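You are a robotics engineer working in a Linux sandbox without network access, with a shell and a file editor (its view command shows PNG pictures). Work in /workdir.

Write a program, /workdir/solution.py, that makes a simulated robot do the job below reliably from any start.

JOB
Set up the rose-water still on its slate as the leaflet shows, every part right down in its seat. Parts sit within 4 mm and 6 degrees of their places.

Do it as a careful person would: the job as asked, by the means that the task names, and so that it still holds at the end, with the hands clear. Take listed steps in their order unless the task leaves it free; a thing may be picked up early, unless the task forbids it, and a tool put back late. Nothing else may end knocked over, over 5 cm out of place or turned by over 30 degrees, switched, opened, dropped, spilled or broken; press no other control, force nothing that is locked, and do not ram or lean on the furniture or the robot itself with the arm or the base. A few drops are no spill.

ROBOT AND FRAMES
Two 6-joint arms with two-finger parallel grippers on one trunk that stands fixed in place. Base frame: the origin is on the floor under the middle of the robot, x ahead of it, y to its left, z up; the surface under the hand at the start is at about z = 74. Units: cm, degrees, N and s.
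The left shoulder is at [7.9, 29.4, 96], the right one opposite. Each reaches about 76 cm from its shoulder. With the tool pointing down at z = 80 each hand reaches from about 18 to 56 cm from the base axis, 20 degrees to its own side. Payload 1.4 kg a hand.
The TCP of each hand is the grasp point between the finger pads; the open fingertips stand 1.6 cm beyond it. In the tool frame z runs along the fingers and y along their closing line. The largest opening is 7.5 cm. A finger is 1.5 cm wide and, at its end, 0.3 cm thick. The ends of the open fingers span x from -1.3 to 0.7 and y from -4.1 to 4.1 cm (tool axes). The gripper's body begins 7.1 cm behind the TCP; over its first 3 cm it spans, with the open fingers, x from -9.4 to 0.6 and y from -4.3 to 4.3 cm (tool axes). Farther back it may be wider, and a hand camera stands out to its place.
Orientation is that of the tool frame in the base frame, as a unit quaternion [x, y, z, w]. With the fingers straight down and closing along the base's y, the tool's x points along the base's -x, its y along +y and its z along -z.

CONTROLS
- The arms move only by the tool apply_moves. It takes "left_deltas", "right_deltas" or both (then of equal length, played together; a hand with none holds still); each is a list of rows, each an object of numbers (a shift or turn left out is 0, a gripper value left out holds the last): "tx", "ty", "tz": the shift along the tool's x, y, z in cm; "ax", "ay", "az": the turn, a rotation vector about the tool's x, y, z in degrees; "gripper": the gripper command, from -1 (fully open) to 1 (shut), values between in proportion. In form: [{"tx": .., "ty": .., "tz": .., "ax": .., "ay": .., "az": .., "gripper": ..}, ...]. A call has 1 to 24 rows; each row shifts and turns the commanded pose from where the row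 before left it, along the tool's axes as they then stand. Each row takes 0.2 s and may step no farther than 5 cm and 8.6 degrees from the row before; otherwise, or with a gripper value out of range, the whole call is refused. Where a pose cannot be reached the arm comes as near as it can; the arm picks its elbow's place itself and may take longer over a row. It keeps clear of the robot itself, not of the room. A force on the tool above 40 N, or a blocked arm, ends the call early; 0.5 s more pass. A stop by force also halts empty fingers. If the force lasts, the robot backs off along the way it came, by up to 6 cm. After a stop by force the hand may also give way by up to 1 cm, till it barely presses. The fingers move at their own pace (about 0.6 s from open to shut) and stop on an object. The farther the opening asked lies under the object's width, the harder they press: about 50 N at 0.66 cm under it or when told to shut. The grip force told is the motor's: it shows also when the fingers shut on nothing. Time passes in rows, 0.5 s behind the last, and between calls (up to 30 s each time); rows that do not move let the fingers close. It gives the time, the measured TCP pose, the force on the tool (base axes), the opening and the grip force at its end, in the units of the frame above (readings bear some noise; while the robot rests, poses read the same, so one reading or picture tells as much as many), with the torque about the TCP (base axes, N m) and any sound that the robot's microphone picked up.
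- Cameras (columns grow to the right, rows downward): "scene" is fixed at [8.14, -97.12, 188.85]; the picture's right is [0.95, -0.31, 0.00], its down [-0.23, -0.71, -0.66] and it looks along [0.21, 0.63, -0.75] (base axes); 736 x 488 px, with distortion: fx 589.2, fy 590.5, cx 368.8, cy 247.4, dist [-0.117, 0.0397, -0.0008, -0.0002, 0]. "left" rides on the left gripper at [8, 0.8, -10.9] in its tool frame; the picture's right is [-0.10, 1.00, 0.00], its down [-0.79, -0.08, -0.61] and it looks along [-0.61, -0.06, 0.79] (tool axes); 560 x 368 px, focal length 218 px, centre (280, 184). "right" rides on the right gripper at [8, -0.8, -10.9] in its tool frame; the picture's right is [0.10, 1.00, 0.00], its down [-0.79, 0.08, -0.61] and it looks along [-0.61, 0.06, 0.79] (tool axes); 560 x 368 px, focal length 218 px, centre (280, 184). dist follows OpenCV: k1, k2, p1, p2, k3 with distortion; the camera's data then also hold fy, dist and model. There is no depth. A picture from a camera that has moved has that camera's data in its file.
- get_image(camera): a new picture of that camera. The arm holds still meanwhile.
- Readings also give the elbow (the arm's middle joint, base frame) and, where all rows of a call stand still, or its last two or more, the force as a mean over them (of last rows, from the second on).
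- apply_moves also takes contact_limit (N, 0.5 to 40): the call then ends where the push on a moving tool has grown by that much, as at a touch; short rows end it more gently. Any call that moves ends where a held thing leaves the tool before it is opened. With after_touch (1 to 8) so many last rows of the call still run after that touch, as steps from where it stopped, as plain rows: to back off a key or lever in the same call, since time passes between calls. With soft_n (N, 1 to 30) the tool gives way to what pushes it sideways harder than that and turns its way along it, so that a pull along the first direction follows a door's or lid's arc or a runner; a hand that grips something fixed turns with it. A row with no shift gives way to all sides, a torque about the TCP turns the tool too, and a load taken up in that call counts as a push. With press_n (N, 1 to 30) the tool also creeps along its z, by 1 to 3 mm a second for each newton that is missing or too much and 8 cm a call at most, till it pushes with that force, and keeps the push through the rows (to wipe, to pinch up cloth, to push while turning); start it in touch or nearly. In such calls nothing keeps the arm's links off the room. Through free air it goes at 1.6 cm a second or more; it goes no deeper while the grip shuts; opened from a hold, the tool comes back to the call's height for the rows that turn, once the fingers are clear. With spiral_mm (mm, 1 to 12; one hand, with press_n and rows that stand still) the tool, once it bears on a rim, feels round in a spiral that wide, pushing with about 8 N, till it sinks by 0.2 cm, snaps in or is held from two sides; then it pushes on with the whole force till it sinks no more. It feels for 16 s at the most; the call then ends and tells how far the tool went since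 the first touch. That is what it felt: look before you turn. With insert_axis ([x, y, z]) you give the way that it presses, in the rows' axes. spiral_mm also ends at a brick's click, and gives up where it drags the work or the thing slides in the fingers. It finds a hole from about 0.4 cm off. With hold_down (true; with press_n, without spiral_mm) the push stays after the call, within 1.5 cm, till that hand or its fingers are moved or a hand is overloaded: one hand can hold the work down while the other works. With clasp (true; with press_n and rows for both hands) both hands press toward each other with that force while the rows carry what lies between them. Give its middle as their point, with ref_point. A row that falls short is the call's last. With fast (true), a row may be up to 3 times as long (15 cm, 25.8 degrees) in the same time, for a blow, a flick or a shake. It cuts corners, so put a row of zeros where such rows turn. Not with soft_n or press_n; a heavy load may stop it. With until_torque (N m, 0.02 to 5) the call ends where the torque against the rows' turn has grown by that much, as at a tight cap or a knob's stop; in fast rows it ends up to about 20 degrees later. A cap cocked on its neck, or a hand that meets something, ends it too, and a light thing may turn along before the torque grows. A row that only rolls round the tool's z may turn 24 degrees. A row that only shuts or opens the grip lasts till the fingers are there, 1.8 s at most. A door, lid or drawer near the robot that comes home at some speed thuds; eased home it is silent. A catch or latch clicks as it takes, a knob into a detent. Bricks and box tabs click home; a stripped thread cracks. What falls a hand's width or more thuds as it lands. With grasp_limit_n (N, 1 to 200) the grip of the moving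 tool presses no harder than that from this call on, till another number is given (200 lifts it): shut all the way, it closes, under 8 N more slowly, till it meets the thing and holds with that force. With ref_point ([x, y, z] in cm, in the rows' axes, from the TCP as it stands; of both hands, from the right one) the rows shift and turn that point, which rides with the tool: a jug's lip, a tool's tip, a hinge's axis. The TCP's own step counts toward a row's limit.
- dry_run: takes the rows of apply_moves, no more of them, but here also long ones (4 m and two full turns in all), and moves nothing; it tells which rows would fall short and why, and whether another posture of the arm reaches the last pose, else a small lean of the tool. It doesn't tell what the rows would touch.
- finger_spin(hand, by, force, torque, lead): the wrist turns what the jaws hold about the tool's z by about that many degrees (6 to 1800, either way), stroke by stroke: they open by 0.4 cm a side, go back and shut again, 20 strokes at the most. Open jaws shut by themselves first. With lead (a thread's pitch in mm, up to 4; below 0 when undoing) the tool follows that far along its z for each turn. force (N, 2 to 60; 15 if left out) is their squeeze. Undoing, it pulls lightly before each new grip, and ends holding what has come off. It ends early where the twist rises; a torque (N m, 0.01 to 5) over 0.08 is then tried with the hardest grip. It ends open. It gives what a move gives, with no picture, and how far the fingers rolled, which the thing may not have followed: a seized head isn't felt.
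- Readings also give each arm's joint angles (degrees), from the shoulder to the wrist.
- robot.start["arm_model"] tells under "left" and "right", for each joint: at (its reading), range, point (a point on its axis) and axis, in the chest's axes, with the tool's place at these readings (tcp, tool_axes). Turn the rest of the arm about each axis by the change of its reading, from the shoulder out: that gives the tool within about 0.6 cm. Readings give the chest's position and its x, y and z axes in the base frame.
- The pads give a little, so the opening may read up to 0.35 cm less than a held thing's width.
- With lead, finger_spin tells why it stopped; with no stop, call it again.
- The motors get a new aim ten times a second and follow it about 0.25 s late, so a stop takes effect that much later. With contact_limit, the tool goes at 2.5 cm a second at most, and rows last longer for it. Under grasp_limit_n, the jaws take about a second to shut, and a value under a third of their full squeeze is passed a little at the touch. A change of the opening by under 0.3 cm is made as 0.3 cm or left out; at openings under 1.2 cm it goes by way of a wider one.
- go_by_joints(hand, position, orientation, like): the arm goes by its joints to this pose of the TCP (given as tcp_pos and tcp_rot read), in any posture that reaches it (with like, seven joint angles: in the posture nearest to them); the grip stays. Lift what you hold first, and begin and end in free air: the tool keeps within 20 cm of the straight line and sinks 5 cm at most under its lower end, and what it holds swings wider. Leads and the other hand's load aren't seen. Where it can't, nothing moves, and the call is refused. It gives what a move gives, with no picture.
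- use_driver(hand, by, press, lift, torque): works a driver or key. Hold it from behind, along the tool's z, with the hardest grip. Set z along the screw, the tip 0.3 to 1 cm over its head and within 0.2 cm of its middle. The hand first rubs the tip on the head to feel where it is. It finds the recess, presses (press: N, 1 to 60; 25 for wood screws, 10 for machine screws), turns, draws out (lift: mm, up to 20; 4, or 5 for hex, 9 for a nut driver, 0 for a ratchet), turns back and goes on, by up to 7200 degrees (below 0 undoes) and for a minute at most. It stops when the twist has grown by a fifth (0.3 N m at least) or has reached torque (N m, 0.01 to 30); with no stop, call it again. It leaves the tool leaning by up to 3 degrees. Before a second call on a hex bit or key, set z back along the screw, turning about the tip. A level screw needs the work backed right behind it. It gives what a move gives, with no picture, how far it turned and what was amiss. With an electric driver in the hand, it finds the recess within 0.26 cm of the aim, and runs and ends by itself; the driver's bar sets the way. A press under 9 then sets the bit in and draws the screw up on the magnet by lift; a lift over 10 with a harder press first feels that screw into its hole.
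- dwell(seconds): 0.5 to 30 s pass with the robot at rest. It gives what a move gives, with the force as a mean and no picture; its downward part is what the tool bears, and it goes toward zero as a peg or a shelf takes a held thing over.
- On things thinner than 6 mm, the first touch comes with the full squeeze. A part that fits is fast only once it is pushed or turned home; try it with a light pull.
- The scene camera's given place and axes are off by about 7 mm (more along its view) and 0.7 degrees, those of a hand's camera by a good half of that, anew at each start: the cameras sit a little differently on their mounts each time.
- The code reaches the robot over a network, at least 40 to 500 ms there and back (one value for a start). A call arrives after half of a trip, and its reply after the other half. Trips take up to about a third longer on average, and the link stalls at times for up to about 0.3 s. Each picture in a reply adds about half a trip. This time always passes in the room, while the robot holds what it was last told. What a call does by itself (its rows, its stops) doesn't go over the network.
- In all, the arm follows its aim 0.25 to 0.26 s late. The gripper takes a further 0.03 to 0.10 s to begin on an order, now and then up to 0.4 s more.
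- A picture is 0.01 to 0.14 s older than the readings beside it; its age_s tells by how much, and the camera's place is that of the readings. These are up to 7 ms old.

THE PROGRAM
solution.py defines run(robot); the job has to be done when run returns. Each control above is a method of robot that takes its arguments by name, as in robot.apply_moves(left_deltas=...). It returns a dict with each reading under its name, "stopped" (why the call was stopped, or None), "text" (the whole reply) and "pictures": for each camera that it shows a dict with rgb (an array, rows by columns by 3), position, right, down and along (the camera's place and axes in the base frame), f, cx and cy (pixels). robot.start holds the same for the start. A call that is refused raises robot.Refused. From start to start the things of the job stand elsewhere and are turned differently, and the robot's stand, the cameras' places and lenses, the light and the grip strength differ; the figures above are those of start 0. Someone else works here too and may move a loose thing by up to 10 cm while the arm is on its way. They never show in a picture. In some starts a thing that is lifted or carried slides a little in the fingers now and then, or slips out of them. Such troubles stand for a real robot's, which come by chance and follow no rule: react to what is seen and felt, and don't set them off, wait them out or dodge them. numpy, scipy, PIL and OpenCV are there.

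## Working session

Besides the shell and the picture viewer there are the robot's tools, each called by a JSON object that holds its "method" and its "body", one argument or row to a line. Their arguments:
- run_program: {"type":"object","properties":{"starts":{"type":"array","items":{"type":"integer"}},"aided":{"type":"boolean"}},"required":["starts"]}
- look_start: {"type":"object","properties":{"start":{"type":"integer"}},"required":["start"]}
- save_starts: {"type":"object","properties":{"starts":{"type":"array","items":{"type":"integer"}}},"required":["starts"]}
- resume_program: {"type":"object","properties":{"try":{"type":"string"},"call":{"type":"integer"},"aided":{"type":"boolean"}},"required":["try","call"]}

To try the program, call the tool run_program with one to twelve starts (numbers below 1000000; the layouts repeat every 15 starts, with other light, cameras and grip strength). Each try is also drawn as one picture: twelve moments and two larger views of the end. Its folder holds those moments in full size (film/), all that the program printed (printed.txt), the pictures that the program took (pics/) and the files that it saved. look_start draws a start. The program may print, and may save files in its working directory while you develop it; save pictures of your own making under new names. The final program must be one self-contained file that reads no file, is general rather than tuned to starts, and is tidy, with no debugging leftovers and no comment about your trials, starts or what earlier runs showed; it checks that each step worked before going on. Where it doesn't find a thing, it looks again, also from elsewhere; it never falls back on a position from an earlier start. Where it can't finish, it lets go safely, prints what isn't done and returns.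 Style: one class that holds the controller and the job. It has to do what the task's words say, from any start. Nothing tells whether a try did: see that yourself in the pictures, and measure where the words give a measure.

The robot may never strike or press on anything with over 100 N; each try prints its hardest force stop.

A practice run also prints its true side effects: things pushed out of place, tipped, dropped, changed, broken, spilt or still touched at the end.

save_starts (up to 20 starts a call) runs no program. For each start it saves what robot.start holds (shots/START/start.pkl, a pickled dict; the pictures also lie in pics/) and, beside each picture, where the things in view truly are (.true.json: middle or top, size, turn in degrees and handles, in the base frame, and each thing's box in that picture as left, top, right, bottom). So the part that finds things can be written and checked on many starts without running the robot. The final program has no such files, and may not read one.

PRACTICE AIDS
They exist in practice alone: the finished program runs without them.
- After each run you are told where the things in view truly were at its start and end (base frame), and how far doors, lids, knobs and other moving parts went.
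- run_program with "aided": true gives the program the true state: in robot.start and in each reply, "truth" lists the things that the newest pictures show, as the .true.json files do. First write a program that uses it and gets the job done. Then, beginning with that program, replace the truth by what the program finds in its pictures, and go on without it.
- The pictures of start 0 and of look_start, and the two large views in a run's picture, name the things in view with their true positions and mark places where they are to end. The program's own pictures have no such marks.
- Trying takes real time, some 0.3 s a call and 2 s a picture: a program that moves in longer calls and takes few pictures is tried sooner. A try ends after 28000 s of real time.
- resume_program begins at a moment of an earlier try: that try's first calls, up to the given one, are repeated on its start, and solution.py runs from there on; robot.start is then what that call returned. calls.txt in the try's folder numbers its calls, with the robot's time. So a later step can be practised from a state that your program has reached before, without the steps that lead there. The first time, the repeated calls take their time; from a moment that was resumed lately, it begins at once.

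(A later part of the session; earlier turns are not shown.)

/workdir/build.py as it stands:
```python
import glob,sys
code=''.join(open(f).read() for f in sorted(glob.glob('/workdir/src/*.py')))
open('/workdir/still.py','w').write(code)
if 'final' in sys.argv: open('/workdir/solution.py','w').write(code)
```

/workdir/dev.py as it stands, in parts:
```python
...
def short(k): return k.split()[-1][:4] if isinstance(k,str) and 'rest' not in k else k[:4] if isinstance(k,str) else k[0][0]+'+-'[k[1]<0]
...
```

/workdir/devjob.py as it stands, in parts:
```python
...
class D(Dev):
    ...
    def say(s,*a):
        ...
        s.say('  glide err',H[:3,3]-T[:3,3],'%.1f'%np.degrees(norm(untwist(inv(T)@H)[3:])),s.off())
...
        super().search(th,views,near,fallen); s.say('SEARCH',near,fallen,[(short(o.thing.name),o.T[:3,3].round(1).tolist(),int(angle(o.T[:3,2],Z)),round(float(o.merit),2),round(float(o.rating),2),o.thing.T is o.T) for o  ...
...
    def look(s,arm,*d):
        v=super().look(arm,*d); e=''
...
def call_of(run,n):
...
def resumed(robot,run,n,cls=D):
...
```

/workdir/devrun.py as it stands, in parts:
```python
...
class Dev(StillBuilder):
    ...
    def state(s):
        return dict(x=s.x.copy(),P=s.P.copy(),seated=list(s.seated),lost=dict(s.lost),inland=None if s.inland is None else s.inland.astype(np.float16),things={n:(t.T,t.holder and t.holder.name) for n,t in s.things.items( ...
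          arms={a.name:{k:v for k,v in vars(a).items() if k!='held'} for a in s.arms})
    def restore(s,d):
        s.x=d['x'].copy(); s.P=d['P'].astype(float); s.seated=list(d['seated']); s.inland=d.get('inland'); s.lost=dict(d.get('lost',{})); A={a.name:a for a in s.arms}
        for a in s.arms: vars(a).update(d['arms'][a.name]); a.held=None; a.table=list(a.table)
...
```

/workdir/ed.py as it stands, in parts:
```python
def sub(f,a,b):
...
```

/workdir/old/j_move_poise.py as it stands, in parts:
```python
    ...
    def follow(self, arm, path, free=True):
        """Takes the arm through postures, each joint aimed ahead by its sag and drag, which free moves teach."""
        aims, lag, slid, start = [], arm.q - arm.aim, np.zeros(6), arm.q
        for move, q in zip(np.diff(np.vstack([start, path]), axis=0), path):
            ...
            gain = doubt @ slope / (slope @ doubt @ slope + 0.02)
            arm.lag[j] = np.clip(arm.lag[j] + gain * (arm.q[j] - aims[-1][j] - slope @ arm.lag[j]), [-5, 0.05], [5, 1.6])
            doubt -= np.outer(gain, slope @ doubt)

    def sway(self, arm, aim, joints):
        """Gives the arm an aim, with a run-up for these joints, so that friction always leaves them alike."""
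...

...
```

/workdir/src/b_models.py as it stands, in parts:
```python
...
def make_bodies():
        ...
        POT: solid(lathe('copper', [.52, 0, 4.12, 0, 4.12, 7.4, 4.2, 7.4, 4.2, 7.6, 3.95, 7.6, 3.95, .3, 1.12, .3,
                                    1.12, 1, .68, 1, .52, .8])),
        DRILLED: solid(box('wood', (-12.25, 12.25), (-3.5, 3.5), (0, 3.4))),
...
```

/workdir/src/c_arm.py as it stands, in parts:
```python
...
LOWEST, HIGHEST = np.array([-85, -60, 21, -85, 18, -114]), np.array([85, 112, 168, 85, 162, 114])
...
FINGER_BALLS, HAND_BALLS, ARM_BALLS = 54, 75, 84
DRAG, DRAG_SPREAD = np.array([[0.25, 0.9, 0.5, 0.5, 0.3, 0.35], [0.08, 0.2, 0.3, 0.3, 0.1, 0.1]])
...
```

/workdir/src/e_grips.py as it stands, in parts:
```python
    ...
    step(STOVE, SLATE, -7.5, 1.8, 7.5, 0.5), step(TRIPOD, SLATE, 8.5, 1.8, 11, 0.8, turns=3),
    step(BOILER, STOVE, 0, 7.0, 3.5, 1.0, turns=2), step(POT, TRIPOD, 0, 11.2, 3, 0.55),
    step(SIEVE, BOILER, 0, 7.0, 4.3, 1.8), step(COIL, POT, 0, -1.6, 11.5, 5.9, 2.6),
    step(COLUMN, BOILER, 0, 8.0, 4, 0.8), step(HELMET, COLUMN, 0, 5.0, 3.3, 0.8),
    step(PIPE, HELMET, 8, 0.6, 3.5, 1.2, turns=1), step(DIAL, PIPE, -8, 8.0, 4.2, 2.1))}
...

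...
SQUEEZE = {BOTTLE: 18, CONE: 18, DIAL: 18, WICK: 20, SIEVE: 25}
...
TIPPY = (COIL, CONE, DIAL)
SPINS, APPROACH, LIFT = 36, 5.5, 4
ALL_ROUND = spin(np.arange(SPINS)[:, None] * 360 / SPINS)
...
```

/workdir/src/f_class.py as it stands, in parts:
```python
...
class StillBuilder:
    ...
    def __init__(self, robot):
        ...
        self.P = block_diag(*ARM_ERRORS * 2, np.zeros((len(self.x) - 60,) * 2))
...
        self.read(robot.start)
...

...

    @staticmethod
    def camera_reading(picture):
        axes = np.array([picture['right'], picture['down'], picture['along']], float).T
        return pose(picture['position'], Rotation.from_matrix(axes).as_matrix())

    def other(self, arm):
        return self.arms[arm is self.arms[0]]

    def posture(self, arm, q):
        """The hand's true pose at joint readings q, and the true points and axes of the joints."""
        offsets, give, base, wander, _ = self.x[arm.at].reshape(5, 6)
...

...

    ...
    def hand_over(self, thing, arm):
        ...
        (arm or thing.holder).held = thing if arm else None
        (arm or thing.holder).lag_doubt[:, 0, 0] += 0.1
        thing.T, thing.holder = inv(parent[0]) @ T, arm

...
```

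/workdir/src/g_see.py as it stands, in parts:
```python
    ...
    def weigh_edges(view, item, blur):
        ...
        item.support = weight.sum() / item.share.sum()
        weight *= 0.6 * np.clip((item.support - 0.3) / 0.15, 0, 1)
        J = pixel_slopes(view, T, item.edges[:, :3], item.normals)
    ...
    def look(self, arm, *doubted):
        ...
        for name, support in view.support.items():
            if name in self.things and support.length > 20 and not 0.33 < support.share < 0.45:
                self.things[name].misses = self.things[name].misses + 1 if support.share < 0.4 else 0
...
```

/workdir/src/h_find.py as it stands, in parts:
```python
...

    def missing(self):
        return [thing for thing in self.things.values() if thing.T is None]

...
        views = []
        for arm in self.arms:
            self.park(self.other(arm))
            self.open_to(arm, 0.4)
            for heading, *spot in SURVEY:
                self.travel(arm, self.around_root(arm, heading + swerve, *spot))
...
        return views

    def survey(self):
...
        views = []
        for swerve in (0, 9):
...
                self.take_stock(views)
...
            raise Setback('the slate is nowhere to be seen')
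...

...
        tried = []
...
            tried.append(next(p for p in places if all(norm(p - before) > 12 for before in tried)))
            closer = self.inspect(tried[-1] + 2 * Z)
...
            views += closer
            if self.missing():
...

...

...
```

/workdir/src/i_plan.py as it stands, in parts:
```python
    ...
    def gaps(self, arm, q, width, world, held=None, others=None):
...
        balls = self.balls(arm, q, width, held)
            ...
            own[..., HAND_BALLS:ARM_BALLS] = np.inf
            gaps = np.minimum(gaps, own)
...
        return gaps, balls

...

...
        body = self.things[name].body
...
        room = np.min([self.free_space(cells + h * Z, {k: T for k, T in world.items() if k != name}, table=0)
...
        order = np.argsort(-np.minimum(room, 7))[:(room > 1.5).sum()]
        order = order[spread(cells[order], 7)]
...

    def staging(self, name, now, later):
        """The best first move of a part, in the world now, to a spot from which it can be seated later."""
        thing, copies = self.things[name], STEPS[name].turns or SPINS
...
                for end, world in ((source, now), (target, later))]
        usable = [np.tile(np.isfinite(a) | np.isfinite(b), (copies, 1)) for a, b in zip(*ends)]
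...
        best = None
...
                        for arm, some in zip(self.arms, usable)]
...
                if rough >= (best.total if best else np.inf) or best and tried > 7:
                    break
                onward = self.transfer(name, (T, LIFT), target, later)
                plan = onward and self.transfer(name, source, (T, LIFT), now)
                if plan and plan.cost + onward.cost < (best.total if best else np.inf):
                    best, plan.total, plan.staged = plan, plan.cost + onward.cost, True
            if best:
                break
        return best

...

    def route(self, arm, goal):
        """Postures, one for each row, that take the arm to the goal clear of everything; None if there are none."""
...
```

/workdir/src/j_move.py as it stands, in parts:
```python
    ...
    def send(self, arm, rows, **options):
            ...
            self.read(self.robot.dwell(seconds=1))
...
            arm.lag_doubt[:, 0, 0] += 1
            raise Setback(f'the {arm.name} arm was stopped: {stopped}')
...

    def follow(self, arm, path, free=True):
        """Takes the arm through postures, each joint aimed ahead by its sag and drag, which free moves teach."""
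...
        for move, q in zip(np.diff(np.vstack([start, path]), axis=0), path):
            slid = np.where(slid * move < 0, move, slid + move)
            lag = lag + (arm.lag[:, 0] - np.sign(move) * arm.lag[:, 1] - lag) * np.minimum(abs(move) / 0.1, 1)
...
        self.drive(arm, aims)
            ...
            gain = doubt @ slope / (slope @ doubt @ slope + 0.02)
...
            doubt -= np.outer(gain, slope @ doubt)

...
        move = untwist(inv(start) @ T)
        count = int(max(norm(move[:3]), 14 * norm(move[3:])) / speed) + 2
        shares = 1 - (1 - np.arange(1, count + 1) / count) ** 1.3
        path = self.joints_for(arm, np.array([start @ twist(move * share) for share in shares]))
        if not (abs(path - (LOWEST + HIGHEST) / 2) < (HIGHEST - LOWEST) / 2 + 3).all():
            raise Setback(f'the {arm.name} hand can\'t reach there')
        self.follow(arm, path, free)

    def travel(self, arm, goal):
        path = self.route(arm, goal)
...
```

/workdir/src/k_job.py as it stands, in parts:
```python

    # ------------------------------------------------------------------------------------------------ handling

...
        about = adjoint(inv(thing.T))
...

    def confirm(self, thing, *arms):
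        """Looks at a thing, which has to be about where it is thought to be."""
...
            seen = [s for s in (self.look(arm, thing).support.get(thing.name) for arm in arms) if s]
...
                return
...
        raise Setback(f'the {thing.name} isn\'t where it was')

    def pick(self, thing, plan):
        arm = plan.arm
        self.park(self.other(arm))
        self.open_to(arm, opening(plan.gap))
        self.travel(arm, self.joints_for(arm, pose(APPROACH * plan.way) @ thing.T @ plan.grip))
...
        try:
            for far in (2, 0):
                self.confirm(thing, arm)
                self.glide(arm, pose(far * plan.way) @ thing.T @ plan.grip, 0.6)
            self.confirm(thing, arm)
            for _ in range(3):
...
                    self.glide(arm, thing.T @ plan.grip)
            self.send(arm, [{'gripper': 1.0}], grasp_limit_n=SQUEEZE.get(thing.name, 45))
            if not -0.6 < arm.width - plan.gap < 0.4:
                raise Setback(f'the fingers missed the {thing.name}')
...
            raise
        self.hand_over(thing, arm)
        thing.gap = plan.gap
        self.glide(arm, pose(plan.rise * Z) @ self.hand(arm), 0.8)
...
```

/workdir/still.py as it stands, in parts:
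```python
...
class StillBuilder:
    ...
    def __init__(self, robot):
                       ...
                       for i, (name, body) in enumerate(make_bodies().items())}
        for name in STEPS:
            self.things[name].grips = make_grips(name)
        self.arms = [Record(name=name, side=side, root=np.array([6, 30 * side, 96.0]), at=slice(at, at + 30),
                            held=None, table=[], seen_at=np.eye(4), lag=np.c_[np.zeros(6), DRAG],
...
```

```bash
cd /workdir && mkdir -p old && cp src/j_move.py old/j_move_poise.py && python3 - <<'E'
from ed import *
between('j_move.py',"    def sway(","    def travel(",'''    def glide(self, arm, T, speed=0.7, free=True, start=None):
        """Takes the hand straight to the pose T, by so many cm a row; a pressing hand starts where it was sent."""
        start = self.hand(arm) if start is None else start
        move = untwist(inv(start) @ T)
        count = int(max(norm(move[:3]), 14 * norm(move[3:])) / speed) + 2
        shares = 1 - (1 - np.arange(1, count + 1) / count) ** 1.3
        path = self.joints_for(arm, np.array([start @ twist(move * share) for share in shares]))
        if not (abs(path - (LOWEST + HIGHEST) / 2) < (HIGHEST - LOWEST) / 2 + 3).all():
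            raise Setback(f'the {arm.name} hand can\\'t reach there')
        self.follow(arm, path, free)

''')
sub('c_arm.py',"SHOULDER = np.eye(6)[1]\n","STIFFNESS = np.radians([80, 80, 80, 10, 10, 10])\n")
sub('j_move.py',"lag = lag + (arm.lag[:, 0] - np.sign(move) * arm.lag[:, 1] - lag) * np.minimum(abs(move) / 0.1, 1)\n            aims.append(q - lag)",
 "lag = lag + (arm.lag[:, 0] - np.sign(move) * arm.lag[:, 1] - lag) * np.minimum(abs(move) / 0.1, 1)\n            aims.append(q - lag - self.droop(arm, q))")
sub('j_move.py',"aims, lag, slid, start = [], arm.q - arm.aim, np.zeros(6), arm.q","aims, slid, start = [], np.zeros(6), arm.q\n        lag = np.clip(start - arm.aim - self.droop(arm, start), arm.lag @ [1, -1.5], arm.lag @ [1, 1.5])")
sub('j_move.py',"""            arm.lag[j] = np.clip(arm.lag[j] + gain * (arm.q[j] - aims[-1][j] - slope @ arm.lag[j]), [-5, 0.05], [5, 1.6])
""","""            miss = arm.q[j] - path[-1][j] + lag[j] - slope @ arm.lag[j]
            arm.lag[j] = np.clip(arm.lag[j] + gain * miss, [-5, 0.05], [5, 1.6])
""")
sub('j_move.py',"arm.aim = arm.q - arm.lag[:, 0]\n","arm.aim = arm.q - arm.lag[:, 0] - self.droop(arm, arm.q)\n")
sub('j_move.py',"    def follow(",'''    @staticmethod
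    def droop(arm, q):
        """How far the weight of what the hand holds bends each joint."""
        if not arm.held:
            return 0
        T, points, axes = forward(arm, q)
        levers = carry(T @ arm.held.T, [arm.held.body.centre]) - points
        return (axes * np.cross(levers, -0.01 * WEIGHTS.get(arm.held.name, 0.3) * Z)).sum(1) / STIFFNESS

    def follow(''')
sub('e_grips.py',"TIPPY = ","WEIGHTS = {STOVE: 1.9, TRIPOD: 1.1, BOILER: 1.7, POT: 0.9, COIL: 0.8, COLUMN: 0.5, HELMET: 0.6, BURNER: 0.5}\nTIPPY = ")
sub('e_grips.py',"SPINS, APPROACH, LIFT, HOVER = 36, 5.5, 4, 0.45","SPINS, APPROACH, LIFT = 36, 5.5, 4")
sub('e_grips.py',"step(BOILER, STOVE, 0, 7.2, 3.3, 0.8, turns=2), step(POT, TRIPOD, 0, 11.3, 3, 0.5)","step(BOILER, STOVE, 0, 7.0, 3.5, 1.0, turns=2), step(POT, TRIPOD, 0, 11.2, 3, 0.55)")
sub('e_grips.py',"PECKS = np.vstack([np.zeros((2, 3)), 0.13 * ring(5)[[0, 2, 4, 1, 3]], 0.25 * ring(7)[[0, 3, 6, 2, 5, 1, 4]]])","PECKS = np.vstack([np.zeros((3, 3)), 0.16 * ring(5)[[0, 2, 4, 1, 3]]])")
sub('f_class.py',"lag_doubt[:, 0, 0] += 0.5","lag_doubt[:, 0, 0] += 0.1")
sub('f_class.py',"self.seated, self.inland = [], None","self.seated, self.inland, self.lost = [], None, {}")
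sub('g_see.py',"(item.support - 0.25) / 0.15","(item.support - 0.3) / 0.15")
sub('g_see.py',"not 0.25 < support.share < 0.4:","not 0.33 < support.share < 0.45:")
sub('i_plan.py',"""            gaps = np.minimum(gaps, own)
""","""            gaps = np.minimum(gaps, own)
        for place in self.lost.values():
            gaps = np.minimum(gaps, np.maximum(balls[..., 2] - TABLE - 11, norm(balls[..., :2] - place[:2], axis=-1) - 15))
""")
sub('i_plan.py',"""        for postures q""" if 0 else '''"""For postures q the gap round each ball of the arm, and the balls."""''','''"""For postures q the gap round each ball of the arm, and the balls; lost things get a wide berth."""''')
between('i_plan.py',"    def staging(","    def route(",'''    def spots(self, name, *worlds):
        """Roomy places on the table for a part, each with a cost, and the poses in which it rests about them."""
        body = self.things[name].body
        cells = CELLS[(self.inland > body.radius + 4) & (CELLS[:, 0] < 64) & (CELLS[:, :2] % 2 == 0).all(1)]
        room = np.min([self.free_space(cells + h * Z, {k: T for k, T in world.items() if k != name}, table=0)
                       for h in (1, 6, 11) for world in worlds], axis=0) - body.radius
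        order = np.argsort(-np.minimum(room, 7))[:(room > 1.5).sum()]
        order = order[spread(cells[order], 7)]
        rests = sorted((T for T in resting_poses(name, body) if T[2, 2] > -0.99), key=lambda T: -T[2, 2])
        rests = [pose(-carry(T, [body.centre])[0] * [1, 1, 0]) @ T for T in (rests[::-1] if name in TIPPY else rests)]
        stances = [[spin(a) @ T for a in (np.arange(0, 360, 30) if T[2, 2] < 0.99 or STEPS[name].turns else [0])]
                   for T in rests]
        return [(max(6 - room[i], 0) / 2, pose(cells[i])) for i in order], stances

    def staging(self, name, now, later):
        """The best first move of a part, in the world now, to a spot from which it can be seated later."""
        thing, copies = self.things[name], STEPS[name].turns or SPINS
        source, target = (thing.T, self.rise(thing)), (self.seat_pose(name), STEPS[name].clear)
        ends = [[self.fold(name, self.grip_costs(arm, thing.grips, *end, world)[0]) for arm in self.arms]
                for end, world in ((source, now), (target, later))]
        usable = [np.tile(np.isfinite(a) | np.isfinite(b), (copies, 1)) for a, b in zip(*ends)]
        places, stances = self.spots(name, now, later)
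        best = None
        for alike in stances:
            options = []
            for cost, T in ((cost, place @ stance) for cost, place in places for stance in alike):
                here = [self.fold(name, self.reach_costs(arm, thing.grips, T, LIFT, some))
                        for arm, some in zip(self.arms, usable)]
                options.append((cost + sum(min((a + b).min() for a, b in zip(end, here)) for end in ends), T))
            for tried, (rough, T) in enumerate(sorted(options, key=lambda option: option[0])[:40]):
                if rough >= (best.total if best else np.inf) or best and tried > 7:
                    break
                onward = self.transfer(name, (T, LIFT), target, later)
                plan = onward and self.transfer(name, source, (T, LIFT), now)
                if plan and plan.cost + onward.cost < (best.total if best else np.inf):
                    best, plan.total, plan.staged = plan, plan.cost + onward.cost, True
            if best:
                break
        return best

    def rise(self, thing):
        """How far a part has to be lifted straight up from where it is."""
        off = (thing.T - self.seat_pose(thing.name))[:3, 3]
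        return max(LIFT, STEPS[thing.name].clear - off[2]) if norm(off[:2]) < 3 else LIFT

''')
between('h_find.py',"    def missing(",None,'''    def missing(self):
        return [thing for thing in self.things.values() if thing.T is None]

    def sweep(self, swerve):
        """Views of the whole table from both hands."""
        views = []
        for arm in self.arms:
            self.park(self.other(arm))
            self.open_to(arm, 0.4)
            for heading, *spot in SURVEY:
                self.travel(arm, self.around_root(arm, heading + swerve, *spot))
                views.append(self.shoot(arm) if self.inland is None else self.look(arm))
        return views

    def survey(self):
        """Looks over the whole table, and again from elsewhere for what that doesn't show."""
        views = []
        for swerve in (0, 9):
            if self.inland is None:
                views += self.sweep(swerve)
                self.take_stock(views)
        if self.inland is None:
            raise Setback('the slate is nowhere to be seen')
        self.comb(views)

    def comb(self, views):
        """Looks closely at likely places, then all over the table, till no part is missing."""
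        tried = []
        while any(thing.name in STEPS for thing in self.missing()) and len(tried) < 8:
            places = [offer.T[:3, 3] for offer in sorted(self.offers, key=lambda offer: -offer.merit)[:2]]
            places += list(grid([72, 45], [-30, 30, 0, -55, 55], [TABLE]))
            tried.append(next(p for p in places if all(norm(p - before) > 12 for before in tried)))
            closer = self.inspect(tried[-1] + 2 * Z)
            self.search(self.missing(), closer, tried[-1], fallen=True)
            views += closer
            if self.missing():
                self.search(self.missing(), views, fallen=True)

    def lose(self, thing):
        self.lost[thing.name], thing.T = np.r_[carry(thing.T, [thing.body.centre])[0, :2], TABLE], None

    def find_lost(self):
        """Looks for the things that aren't where they were, once they have had time to come to rest."""
        for name, thing in self.things.items():
            if thing.T is not None and thing.misses > 1 and name not in self.seated + [SLATE]:
                self.lose(thing)
        if self.lost:
            self.robot.dwell(seconds=10)
        for name in [name for names in ROUNDS for name in names if name in self.lost]:
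            self.search([self.things[name]], self.inspect(self.lost[name] + 2 * Z, 4), self.lost[name], fallen=True)
            if self.things[name].T is not None:
                del self.lost[name]
        if set(self.lost) & set(STEPS):
            views = self.sweep(0)
            self.search(self.missing(), views, fallen=True)
            self.comb(views)
        self.lost = {}

''')
open('src/k_job.py','w').write('''
    # ------------------------------------------------------------------------------------------------ handling

    def slacken(self, thing, scale):
        """Allows for a thing having slid in the fingers or on what it stands on."""
        about = adjoint(inv(thing.T))
        self.loosen(thing, about @ sigmas([0.25, 0.08, 0.25], [1.5, 4, 1.5]) @ about.T * scale ** 2 if thing.holder
                    else self.standing(thing.T, 0.2) * scale ** 2)

    def confirm(self, thing, *arms):
        """Looks at a thing, which has to be about where it is thought to be."""
        for share in (0.45, 0.36):
            seen = [s for s in (self.look(arm, thing).support.get(thing.name) for arm in arms) if s]
            if sum((s.share - share) * s.length for s in seen) >= 0:
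                return
            self.slacken(thing, 3)
        thing.misses = 2
        raise Setback(f'the {thing.name} isn\\'t where it was')

    def pick(self, thing, plan):
        arm = plan.arm
        self.park(self.other(arm))
        self.open_to(arm, opening(plan.gap))
        self.travel(arm, self.joints_for(arm, pose(APPROACH * plan.way) @ thing.T @ plan.grip))
        self.slacken(thing, 1)
        try:
            for far in (2, 0):
                self.confirm(thing, arm)
                self.glide(arm, pose(far * plan.way) @ thing.T @ plan.grip, 0.6)
            self.confirm(thing, arm)
            for _ in range(3):
                if norm((self.hand(arm) - thing.T @ plan.grip)[:3, 3]) > 0.22:
                    self.glide(arm, thing.T @ plan.grip)
            self.send(arm, [{'gripper': 1.0}], grasp_limit_n=SQUEEZE.get(thing.name, 45))
            if not -0.6 < arm.width - plan.gap < 0.4:
                raise Setback(f'the fingers missed the {thing.name}')
        except Setback:
            self.withdraw(arm, plan.gap, plan.way)
            raise
        self.hand_over(thing, arm)
        thing.gap = plan.gap
        self.glide(arm, pose(plan.rise * Z) @ self.hand(arm), 0.8)
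        self.check_hold(thing)

    def withdraw(self, arm, gap, way):
        """Takes the strain off the joints, opens the fingers and draws the hand back."""
        self.drive(arm, [arm.q - np.clip(arm.q - arm.aim, arm.lag @ [1, -0.5], arm.lag @ [1, 0.5])])
        hand = self.hand(arm)
        self.open_to(arm, opening(gap))
        self.glide(arm, pose(APPROACH * way) @ hand, 0.7)

    def release(self, thing, way):
        arm = thing.holder
        self.hand_over(thing, None)
        self.withdraw(arm, thing.gap, way)

    def check_hold(self, thing):
        """Measures anew how a thing sits in the fingers."""
        if thing.holder.width < thing.gap - 0.8:
            raise Setback(f'the {thing.name} has slipped out')
        self.slacken(thing, 1)
        self.confirm(thing, thing.holder)

    def watch(self, helper, target, hands):
        """Puts the free hand's camera where it sees a place from across the view of the hand that works there."""
        arm = self.other(helper)
        others = np.vstack([self.other_balls(helper), *self.balls(arm, self.joints_for(arm, hands), 7, arm.held)[:, ::2]])
        across = target - (hands[0] @ arm.mount)[:3, 3]
        self.open_to(helper, 0.4)
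        for q in self.viewpoints(helper, target, [32, 22, 45, 58], [21, 26, 32, 40, 50], others, across)[:6]:
            path = self.route(helper, q)
            if path is not None:
                return self.follow(helper, path)

    def offset(self, thing):
        return (self.place(thing) - self.seat_pose(thing.name))[:3, 3]

    def insert(self, thing):
        """Takes a held part over its seat, feels it into each mouth, lets it down and lets go."""
        arm, step = thing.holder, STEPS[thing.name]
        helper, way = self.other(arm), self.delivery(thing, self.seat_pose(thing.name), step.clear)
        if not way:
            raise Setback(f'the {thing.name} can\\'t be seated as it is held')

        def hand(height, aside=0):
            return pose(height * Z + aside) @ self.seat_pose(thing.name) @ way.spin @ inv(thing.T)

        def behold():
            self.slacken(thing, 0.25)
            for name in [step.base] + [COIL] * (thing.name == PIPE):
                self.loosen(self.things[name], sigmas([0.03, 0.03, 0.003], 0.1) * (name != SLATE))
            self.confirm(thing, arm, helper)
            return self.offset(thing)

        self.watch(helper, self.seat_pose(thing.name)[:3, 3] + step.mouths[0] * Z, np.array([hand(0), hand(step.clear)]))
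        self.travel(arm, self.joints_for(arm, hand(step.clear)))
        self.check_hold(thing)
        self.confirm(thing, helper)
        for mouth in step.mouths:
            for peck in PECKS:
                self.glide(arm, hand(mouth + 1.7, peck), 0.5)
                self.glide(arm, hand(mouth + 0.8, peck), 0.3)
                behold()
                pressed = hand(mouth - 0.8, peck)
                self.glide(arm, hand(mouth + 0.3, peck), 0.2)
                self.glide(arm, pressed, 0.2, free=False, start=hand(mouth + 0.2, peck))
                off = behold()
                if off[2] > mouth - 0.28:
                    across = peck - off * [1, 1, 0]
                    self.glide(arm, pose(across + 0.3 * unit(across) - 0.2 * Z) @ pressed, 0.08, False, pressed)
                    off = behold()
                if off[2] < mouth - 0.28:
                    break
            else:
                self.glide(arm, hand(step.clear), 0.5)
                raise Setback(f'the {thing.name} won\\'t go into its seat')
        if self.offset(thing)[2] > 0.15:
            self.glide(arm, hand(-0.4), 0.25, free=False)
        self.release(thing, way.exit)
        self.put(thing, self.seat_pose(thing.name) @ way.spin, sigmas([0.15, 0.15, 0.3], 2.5))
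        self.confirm(thing, arm, helper)

    def set_down(self, thing, T):
        """Lays a held part on the table at the pose T."""
        arm, way = thing.holder, self.delivery(thing, T, LIFT)
        if not way:
            raise Setback(f'the {thing.name} can\\'t be laid down as it is held')
        self.park(self.other(arm))
        self.travel(arm, self.joints_for(arm, pose(LIFT * Z) @ T @ way.spin @ inv(thing.T)))
        self.check_hold(thing)
        for height, speed in ((1, 0.6), (-0.25, 0.25)):
            self.glide(arm, pose(height * Z) @ T @ way.spin @ inv(thing.T), speed, free=height > 0)
        self.release(thing, way.exit)
        self.put(thing, pose((T - thing.T)[2, 3] * Z) @ thing.T, self.standing(T, 0.4))
        self.confirm(thing, arm)

    def put_aside(self, thing):
        """Lays a held part down wherever its grip allows."""
        places, stances = self.spots(thing.name, self.world())
        here = self.place(thing)[:3, 3]
        for alike in stances:
            for _, place in sorted(places, key=lambda spot: spot[0] + norm(spot[1][:3, 3] - here) / 20)[:15]:
                for stance in alike:
                    if self.delivery(thing, place @ stance, LIFT):
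                        return self.set_down(thing, place @ stance)
        raise Setback(f'there is nowhere to lay the {thing.name} down')

    def recover(self, thing):
        """After a setback, finds out whether the hand still holds the part."""
        arm = thing.holder
        if arm:
            try:
                self.check_hold(thing)
            except Setback:
                self.hand_over(thing, None)
                self.lose(thing)

    # ------------------------------------------------------------------------------------------------ the steps

    def sits(self, thing):
        off = self.offset(thing)
        return norm(off[:2]) < 0.4 and abs(off[2]) < 0.28 and angle(thing.T[:3, 2], Z) < 4.5

    def plan(self, thing, early):
        """A part's next move: to its seat if one grip will do, else to a spot for a new grip.

        Before its turn a part is moved only if the still, as it grows, would put it out of reach.
        """
        name, world = thing.name, self.world_before(thing.name)
        direct = self.transfer(name, (thing.T, self.rise(thing)), (self.seat_pose(name), STEPS[name].clear), world)
        if direct and direct.cost < 6:
            return None if early else direct
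        staged = self.staging(name, world, world)
        best = staged if not direct or staged and staged.total + 2.5 < direct.cost else direct
        if early:
            return None if best and best.cost < 6 else self.staging(name, self.world(), world)
        if not best:
            raise Setback(f'no grip reaches both the {name} and its seat')
        return best

    def move(self, thing, early=False):
        """Seats a part, or only brings it within reach for later; tries again after setbacks."""
        snags = 0
        for _ in range(10):
            try:
                if not thing.holder:
                    self.find_lost()
                    if thing.T is None:
                        break
                    if not early and self.sits(thing):
                        return self.seated.append(thing.name)
                    plan, snags = self.plan(thing, early), 0
                    if not plan:
                        return
                    self.pick(thing, plan)
                if snags > 1:
                    self.put_aside(thing)
                elif plan.staged:
                    self.set_down(thing, plan.target[0])
                else:
                    self.insert(thing)
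                if early:
                    return
            except Setback as setback:
                print(f'Setback: {setback}.')
                snags += 1
                self.recover(thing)
        raise Setback(f'the {thing.name} could not be {"found" if thing.T is None else "seated"}')

    def stand_back(self):
        """Lays down what is still held and takes both hands away."""
        for arm in self.arms:
            try:
                if arm.held:
                    self.put_aside(arm.held)
                self.park(arm)
            except Setback as setback:
                print(f'Setback: {setback}.')

    def work(self):
        try:
            self.survey()
            for early in (True, False):
                for name in list(STEPS)[early:]:
                    if not early or self.things[name].T is not None:
                        self.move(self.things[name], early)
        except Setback as setback:
            print(f'Giving up: {setback}.')
        self.stand_back()
        undone = [name for name in STEPS if name not in self.seated]
        print('Not seated: ' + ', '.join(undone) + '.' if undone else 'The still is set up.')

''')
sub('/workdir/devjob.py','''    def sway(s,arm,aim,j):
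        super().sway(arm,aim,j); s.say('   sway',j[:3].astype(int),s.off())
    def dip(s,arm,*a):
        super().dip(arm,*a); s.say('  dip',s.off(),'F',np.array(s.last[arm.name+'_ft_force']))
''','''    def search(s,th,views,near=None,fallen=False):
        super().search(th,views,near,fallen); s.say('SEARCH',near,fallen,[(short(o.thing.name),o.T[:3,3].round(1).tolist(),int(angle(o.T[:3,2],Z)),round(float(o.merit),2),round(float(o.rating),2),o.thing.T is o.T) for o in s.offers] if near is not None or fallen else '',[t.name for t in s.missing()])
    def recover(s,th):
        s.say('SETBACK',sys.exc_info()[1]); super().recover(th)
    def survey(s):
        t=time.time(); super().survey(); save(s,'survey'); s.say('SURVEY %.0f'%(time.time()-t))
    def set_down(s,th,T):
        s.say('SET_DOWN',th.name,T[:3,3],T[:3,2]); super().set_down(th,T)
''')
sub('/workdir/devrun.py',"seated=list(s.seated),inland","seated=list(s.seated),lost=dict(s.lost),inland")
sub('/workdir/devrun.py',"s.inland=d.get('inland');","s.inland=d.get('inland'); s.lost=dict(d.get('lost',{}));")
E
cat > solution.py <<'E'
import sys; sys.path.insert(0,'/workdir')
from devjob import *
def run(robot):
    J=resumed(robot,'013_start0',144); J.seated.append(SIEVE); J.things[COIL].misses=5
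    for n in list(STEPS)[9:]: J.move(J.things[n])
    J.stand_back()
E
python3 build.py; python3 -c "from devjob import *; print(call_of('013_start0',144))"
```

```text
394
```

{"method": "resume_program", "body": {
  "try": "013_start0",
  "call": 394,
  "aided": true
}}

```text
start 0: the program crashed; ended at 1054 s after 144 calls; force stops 0; side effects: none; picture: runs/016_start0/film.png
truly, at the start (base frame, cm): spirit burner middle [34.0, 17.0, 75.6], turned -85.0 degrees; wick holder middle [66.5, -20.5, 77.9], turned -90.0 degrees; black stove ring middle [60.6, 25.6, 78.0], turned 0.0 degrees; copper boiler middle [46.6, 43.3, 78.4], turned -141.0 degrees; petal sieve middle [46.0, 23.6, 75.4], turned 92.0 degrees; petal column middle [63.4, 49.8, 76.9], turned 87.0 degrees; copper helmet middle [35.5, 27.7, 77.4], turned -86.0 degrees; receiving bottle middle [37.2, -37.7, 77.3], turned 175.0 degrees; steel drip cone middle [44.2, -33.0, 75.9], turned 127.0 degrees; black tripod middle [42.7, -49.6, 79.9], turned -137.0 degrees; cooler pot middle [33.3, -14.9, 77.8], turned -178.0 degrees; cooling coil middle [51.9, -24.0, 79.9], turned -92.0 degrees; vapour pipe middle [38.3, 2.2, 79.7], turned -65.0 degrees; dial thermometer middle [65.9, -4.0, 75.5], turned -69.0 degrees; stepped rest middle [38.3, 2.2, 77.4], turned -65.0 degrees; slate base middle [54.8, 0.0, 75.3], turned -90.0 degrees
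truly, at the end (base frame, cm): black stove ring middle [54.8, 7.5, 79.8], turned -6.0 degrees; copper boiler middle [54.9, 7.5, 87.2], turned 88.0 degrees; petal column middle [54.8, 7.4, 93.7], turned 48.0 degrees; copper helmet middle [54.8, 7.4, 99.2], turned -104.0 degrees; receiving bottle middle [54.8, -8.5, 79.1], turned -144.0 degrees; black tripod middle [54.8, -8.5, 81.7], turned -90.0 degrees; cooler pot middle [54.9, -8.5, 90.8], turned -167.0 degrees; cooling coil middle [54.9, -8.5, 91.7], turned 143.0 degrees; vapour pipe middle [54.9, -0.6, 101.5], turned -89.0 degrees; dial thermometer middle [65.9, -4.0, 75.5], turned -69.0 degrees; slate base middle [54.8, 0.0, 75.3], turned -90.0 degrees; stepped rest middle [38.2, 2.3, 77.4], turned -66.0 degrees; leaflet middle [82.2, 5.4, 87.3], turned -87.0 degrees
Setback: no grip reaches both the dial thermometer and its seat.
Setback: no grip reaches both the dial thermometer and its seat.
Setback: no grip reaches both the dial thermometer and its seat.
Setback: no grip reaches both the dial thermometer and its seat.
Setback: no grip reaches both the dial thermometer and its seat.
Setback: no grip reaches both the dial thermometer and its seat.
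Setback: no grip reaches both the dial thermometer and its seat.
Setback: no grip reaches both the dial thermometer and its seat.
Setback: no grip reaches both the dial thermometer and its seat.
Setback: no grip reaches both the dial thermometer and its seat.
Traceback (most recent call last):
  File "solution.py", line 5, in run
    for n in list(STEPS)[9:]: J.move(J.things[n])
                              ~~~~~~^^^^^^^^^^^^^
  File "/workdir/still.py", line 1716, in move
    raise Setback(f'the {thing.name} could not be {"found" if thing.T is None else "seated"}')
still.Setback: the dial thermometer could not be seated
```

```bash
cd /workdir && cat runs/016_start0/log.txt | cut -c1-260 | grep -v '^  glide err.*[0-9] $'
```

```text
 look 145 r  
 look 146 r  
 look 147 r  
SEARCH [ 53.13 -23.37  74.  ] True [('coil', [61.0, -35.4, 77.5], 89, 0.38, 0.55, True), ('coil', [52.0, -28.1, 77.6], 89, 0.37, 0.49, False), ('coil', [51.1, -31.7, 81.4], 125, 0.33, 0.28, False), ('coil', [54.5, -26.9, 81.3], 125, 0.32, 0.25, False), ('coil'
PICK cooling coil right cost 4.0 pitch 64 staged 0 t=807
 look 148 r 0.65/296  true c[55.1, -32.1, 77.7] foot 72.5 tilt 90
 look 149 r 0.66/308  true c[55.1, -32.1, 77.7] foot 72.5 tilt 90
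 look 150 r 0.64/315  true c[55.1, -32.1, 77.7] foot 72.5 tilt 90
 look 151 r 0.63/312  true c[54.5, -32.0, 80.1] foot 74.7 tilt 88
 width 1.85 gap 1.9
INSERT cooling coil
 look 152 r 0.62/305 off [ 0.45  0.32 11.62] tilt 0.3 true c[55.0, -8.4, 103.1] foot 97.2 tilt 1
 look 153 l 0.60/78 off [ 0.33  0.2  11.67] tilt 0.2 true c[55.0, -8.4, 103.1] foot 97.2 tilt 1
  glide err [ 0.03 -0.01  0.01] 0.2 off [ 0.07 -0.03  7.62] tilt 0.1
  glide err [ 0.01  0.01 -0.07] 0.2 off [0.   0.05 6.63] tilt 0.3
 look 154 r 0.63/311 off [0.01 0.21 6.72] tilt 0.5 true c[54.8, -8.3, 98.2] foot 92.3 tilt 0
 look 155 l 0.63/113 off [0.04 0.22 6.7 ] tilt 0.4 true c[54.8, -8.3, 98.2] foot 92.3 tilt 0
  glide err [ 0.06 -0.05  0.41] 0.3 off [ 0.11 -0.02  6.62] tilt 0.1
  glide err [-0.02  0.06 -0.02] 0.3 off [-0.07  0.06  5.08] tilt 0.5
 look 156 r 0.54/288 off [0.06 0.2  5.11] tilt 0.3 true c[54.8, -8.4, 96.6] foot 90.7 tilt 0
 look 157 l 0.62/104 off [0.02 0.16 5.11] tilt 0.1 true c[54.8, -8.4, 96.6] foot 90.7 tilt 0
  glide err [ 0.08 -0.08 -0.07] 0.2 off [ 0.05 -0.08  4.23] tilt 0.4
  glide err [-0.03  0.07 -0.04] 0.2 off [-0.07  0.06  3.36] tilt 0.4
 look 158 r 0.59/223 off [-0.01  0.1   3.44] tilt 0.7 true c[54.8, -8.4, 95.0] foot 89.0 tilt 1
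 look 159 l 0.63/92 off [-0.02  0.08  3.42] tilt 0.6 true c[54.8, -8.4, 94.9] foot 89.0 tilt 1
  glide err [-0.07 -0.07 -0.13] 0.4 off [-0.13 -0.09  2.77] tilt 0.5
  glide err [0.09 0.15 0.61] 1.2 off [0.3  0.24 2.42] tilt 0.9
 look 160 r 0.60/181 off [0.02 0.07 2.52] tilt 1.2 true c[55.0, -8.4, 94.0] foot 88.1 tilt 1
 look 161 l 0.60/74 off [0.04 0.08 2.51] tilt 1.1 true c[55.0, -8.4, 94.0] foot 88.1 tilt 1
  glide err [0.19 0.11 0.37] 1.0 off [-0.17 -0.38  2.01] tilt 1.4
 look 162 r 0.67/125 off [-0.31 -0.34  2.08] tilt 2.4 true c[54.8, -8.6, 93.6] foot 87.6 tilt 1
 look 163 l 0.54/59 off [-0.21 -0.25  2.05] tilt 2.1 true c[54.8, -8.6, 93.6] foot 87.6 tilt 1
  glide err [0.08 0.09 0.46] 0.6 off [0.18 0.15 0.07] tilt 0.4
  glide err [0.03 0.02 0.21] 0.5 off [0.18 0.15 0.07] tilt 0.4
 look 164 r 0.62/48 off [-0.03 -0.03  0.21] tilt 2.3 true c[54.9, -8.5, 91.7] foot 85.8 tilt 0
 look 165 l 0.59/43 off [-0.1   0.04  0.18] tilt 1.8 true c[54.9, -8.5, 91.7] foot 85.8 tilt 0
DONE cooling coil off [-0.1   0.04  0.18] tilt 1.8
PICK petal column left cost 1.3 pitch 44 staged 0 t=888
 look 166 l 0.71/133  true c[63.4, 49.8, 76.9] foot 74.0 tilt 0
 look 167 l 0.72/171  true c[63.4, 49.8, 76.9] foot 74.0 tilt 0
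 look 168 l 0.75/174  true c[63.4, 49.8, 76.9] foot 74.0 tilt 0
 look 169 l 0.75/171  true c[63.2, 49.7, 80.4] foot 77.5 tilt 1
 width 5.88 gap 5.74
INSERT petal column
 look 170 l 0.72/171 off [-0.05  0.14  4.01] tilt 0.5 true c[54.6, 7.8, 97.8] foot 94.9 tilt 0
 look 171 r 0.65/32 off [-0.18  0.2   4.07] tilt 0.5 true c[54.6, 7.8, 97.8] foot 94.9 tilt 0
  glide err [-0.01 -0.07  0.06] 0.3 off [ 0.01 -0.06  2.56] tilt 0.1
  glide err [-0.02  0.1  -0.19] 0.3 off [-0.02  0.11  1.41] tilt 0.3
 look 172 l 0.72/173 off [-0.1   0.05  1.27] tilt 0.3 true c[54.7, 7.6, 95.1] foot 92.2 tilt 0
 look 173 r 0.64/31 off [-0.14  0.07  1.29] tilt 0.4 true c[54.7, 7.6, 95.1] foot 92.1 tilt 0
  glide err [ 0.06 -0.02  0.02] 0.3 off [ 0.09 -0.02  1.12] tilt 0.1
  glide err [ 0.07 -0.03  0.03] 0.4 off [ 0.09 -0.05  0.03] tilt 0.2
 look 174 l 0.72/140 off [ 0.08 -0.09 -0.08] tilt 0.4 true c[54.9, 7.5, 93.7] foot 90.8 tilt 0
 look 175 r 0.65/25 off [ 0.05 -0.07 -0.07] tilt 0.3 true c[54.9, 7.5, 93.7] foot 90.8 tilt 0
  glide err [-0.    0.05  0.02] 0.3 off [ 0.05 -0.07 -0.07] tilt 0.3
 look 176 l 0.59/153 off [-0.04 -0.08 -0.11] tilt 1.6 true c[54.9, 7.5, 93.7] foot 90.8 tilt 0
 look 177 r 0.64/37 off [-0.1  -0.07 -0.05] tilt 1.6 true c[54.9, 7.5, 93.7] foot 90.8 tilt 0
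DONE petal column off [-0.1  -0.07 -0.05] tilt 1.6
PICK copper helmet left cost 0.7 pitch 39 staged 0 t=943
 look 178 l 0.71/94  true c[35.5, 27.7, 77.4] foot 74.0 tilt 0
 look 179 l 0.70/124  true c[35.5, 27.7, 77.4] foot 74.0 tilt 0
 look 180 l 0.67/138  true c[35.5, 27.7, 77.4] foot 74.0 tilt 0
 look 181 l 0.63/132  true c[35.4, 27.6, 81.5] foot 78.1 tilt 0
 width 1.85 gap 1.9
INSERT copper helmet
 look 182 l 0.61/135 off [ 0.05 -0.46  2.64] tilt 0.7 true c[55.2, 6.9, 101.6] foot 98.1 tilt 1
 look 183 r 0.70/34 off [ 0.14 -0.51  2.54] tilt 0.8 true c[55.2, 6.9, 101.6] foot 98.1 tilt 1
  glide err [-0.14 -0.03 -0.28] 0.2 off [-0.14 -0.04  2.22] tilt 0.2
  glide err [-0.1  -0.06 -0.04] 0.3 off [-0.11 -0.06  1.56] tilt 0.3
 look 184 l 0.62/131 off [-0.3  -0.12  1.5 ] tilt 0.5 true c[54.5, 7.4, 100.8] foot 97.4 tilt 0
 look 185 r 0.70/33 off [-0.36 -0.1   1.54] tilt 0.6 true c[54.5, 7.4, 100.8] foot 97.4 tilt 0
  glide err [-0.12 -0.08  0.07] 0.2 off [-0.14 -0.09  1.17] tilt 0.4
  glide err [-0.04 -0.21  0.07] 0.4 off [-0.03 -0.19  0.07] tilt 0.2
 look 186 l 0.63/103 off [ 0.02 -0.11 -0.06] tilt 0.5 true c[54.8, 7.4, 99.2] foot 95.8 tilt 1
 look 187 r 0.71/27 off [-0.04 -0.09 -0.05] tilt 0.3 true c[54.8, 7.4, 99.2] foot 95.8 tilt 1
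  glide err [ 0.11 -0.39 -0.19] 0.4 off [-0.04 -0.09 -0.05] tilt 0.3
 look 188 l 0.69/79 off [-0.04 -0.14 -0.06] tilt 0.7 true c[54.8, 7.4, 99.2] foot 95.8 tilt 0
 look 189 r 0.70/30 off [-0.09 -0.12 -0.02] tilt 0.7 true c[54.8, 7.4, 99.2] foot 95.8 tilt 0
DONE copper helmet off [-0.09 -0.12 -0.02] tilt 0.7
PICK vapour pipe left cost 0.4 pitch 44 staged 0 t=998
 look 190 l 0.69/131  true c[38.3, 2.2, 79.7] foot 74.6 tilt 0
 look 191 l 0.70/138  true c[38.3, 2.2, 79.7] foot 74.6 tilt 0
 look 192 l 0.65/137  true c[38.3, 2.2, 79.7] foot 74.6 tilt 0
 look 193 l 0.63/139  true c[38.0, 2.3, 82.9] foot 77.6 tilt 1
 width 1.11 gap 1.14
INSERT vapour pipe
 look 194 l 0.61/138 off [0.19 0.08 3.87] tilt 0.5 true c[55.2, -0.6, 105.0] foot 99.8 tilt 1
 look 195 r 0.69/78 off [0.2  0.01 3.68] tilt 0.6 true c[55.2, -0.6, 104.9] foot 99.8 tilt 1
  glide err [ 0.09 -0.09 -0.69] 0.2 off [ 0.06 -0.08  2.21] tilt 0.9
  glide err [-0.07  0.02 -0.49] 0.4 off [-0.12  0.04  1.51] tilt 1.0
 look 196 l 0.62/140 off [-0.22  0.28  1.39] tilt 1.3 true c[54.6, -0.4, 102.9] foot 97.7 tilt 1
 look 197 r 0.71/77 off [-0.22  0.29  1.42] tilt 1.2 true c[54.6, -0.4, 102.9] foot 97.7 tilt 1
  glide err [ 0.03 -0.1  -0.34] 0.3 off [ 0.01 -0.12  1.16] tilt 0.7
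  glide err [-0.06 -0.05  0.2 ] 0.8 off [ 0.04 -0.07  0.6 ] tilt 0.8
 look 198 l 0.63/128 off [0.04 0.18 0.52] tilt 1.1 true c[54.8, -0.5, 102.0] foot 96.7 tilt 1
 look 199 r 0.74/67 off [0.04 0.17 0.51] tilt 1.1 true c[54.8, -0.5, 102.0] foot 96.7 tilt 1
  glide err [-0.05 -0.23  0.54] 1.1 off [ 0.09 -0.26  0.14] tilt 1.0
  glide err [ 0.22 -0.03  0.36] 1.4 off [ 0.09 -0.26  0.14] tilt 1.0
 look 200 l 0.70/136 off [0.08 0.1  0.07] tilt 0.3 true c[54.9, -0.6, 101.5] foot 96.4 tilt 0 helm:0.32/42
 look 201 r 0.75/88 off [0.09 0.04 0.02] tilt 0.4 true c[54.9, -0.6, 101.5] foot 96.4 tilt 0
DONE vapour pipe off [0.09 0.04 0.02] tilt 0.4
SETBACK no grip reaches both the dial thermometer and its seat
SETBACK no grip reaches both the dial thermometer and its seat
SETBACK no grip reaches both the dial thermometer and its seat
SETBACK no grip reaches both the dial thermometer and its seat
SETBACK no grip reaches both the dial thermometer and its seat
SETBACK no grip reaches both the dial thermometer and its seat
SETBACK no grip reaches both the dial thermometer and its seat
SETBACK no grip reaches both the dial thermometer and its seat
SETBACK no grip reaches both the dial thermometer and its seat
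SETBACK no grip reaches both the dial thermometer and its seat
```

```bash
cd /workdir && python3 - <<'E'
from ed import *
sub('e_grips.py',"step(COIL, POT, 0, -1.6, 11.5, 5.9, 2.6)","step(COIL, POT, 0, -1.2, 11, 5.5, 2.4)")
sub('b_models.py',"1.12, 1, .68, 1, .52, .8]","1.12, 1.4, .72, 1.4, .52, 1.1]")
sub('k_job.py','''        if not best:
            raise Setback(f'no grip reaches both the {name} and its seat')
        return best
''','''        return best
''')
sub('k_job.py','''                    if not plan:
                        return
''','''                    if not plan:
                        break
''')
sub('k_job.py','''        raise Setback(f'the {thing.name} could not be {"found" if thing.T is None else "seated"}')
''','''        if not early or thing.holder:
            raise Setback(f'the {thing.name} could not be {"found" if thing.T is None else "seated"}')
''')
sub('k_job.py','''                for name in list(STEPS)[early:]:
                    if not early or self.things[name].T is not None:
                        self.move(self.things[name], early)
''','''                for name in STEPS:
                    self.move(self.things[name], early)
''')
E
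cat >> devjob.py <<'E'
SEATS={BURNER:(7.5,1.8),BOTTLE:(-8.5,1.8),WICK:(7.5,4),CONE:(-8.5,6.6),STOVE:(7.5,1.8),TRIPOD:(-8.5,1.8),BOILER:(7.5,8.8),POT:(-8.5,13),SIEVE:(7.5,15.8),COIL:(-8.5,11.8),COLUMN:(7.5,16.8),HELMET:(7.5,21.8),PIPE:(-.5,22.4),DIAL:(7.5,30.4)}
def report(J):
    tr=J.robot.get_image(camera='scene').get('truth')
    if tr is None: return
    for o in tr: J.truth[o['name']]=o
    S=J.truth[SLATE]; bad=[]; R=turn(Z,S['yaw']+90)
    for n,(y,z) in SEATS.items():
        o=J.truth.get(n)
        if not o: bad.append(short(n)+' unseen'); continue
        d=np.r_[o['centre'][:2],o['foot_top_z'][0]]-np.r_[S['centre'][:2],74]-R@[0,y,z]
        if norm(d[:2])>.33 or abs(d[2])>.21 or o['tilt']>3: bad.append('%s %s tilt %s'%(short(n),d.round(1),o['tilt']))
    print('CHECK',bad or 'all good','looks',J.nshot)
def main(robot):
    J=D(robot)
    try: J.work()
    finally: report(J)
E
cat > solution.py <<'E'
import sys; sys.path.insert(0,'/workdir')
from devjob import *
def run(robot): main(robot)
E
cat > sm.py <<'E'
"summary of run logs"
import sys,glob,re
for r in sorted(sum([glob.glob('/workdir/runs/%s*'%a) for a in sys.argv[1:]],[])):
    out=[]; n=0
    for l in open(r+'/log.txt'):
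        w=l.split()
        if w[0]=='look': n+=1; last=w[1]
        if w[0]=='SURVEY': out.append('survey %s/%d'%(w[1],n)); n=0
        if w[0]=='PICK': m=re.search(r'(\w+) (left|right) cost (\S+) pitch (\d+) staged (\d)',l); out.append('%s:%s%s/%s%s'%(m[1][:4],m[2][0],m[3],m[4],'S'*int(m[5]))); n=0
        if w[0]=='DONE': out[-1]+='=%d'%n
        if w[0]=='SETBACK': out.append('[%s@%s]'%(l[8:70].strip(),last))
    print(r.split('/')[-1],' '.join(out))
E
python3 build.py
```

```text
(no output)
```

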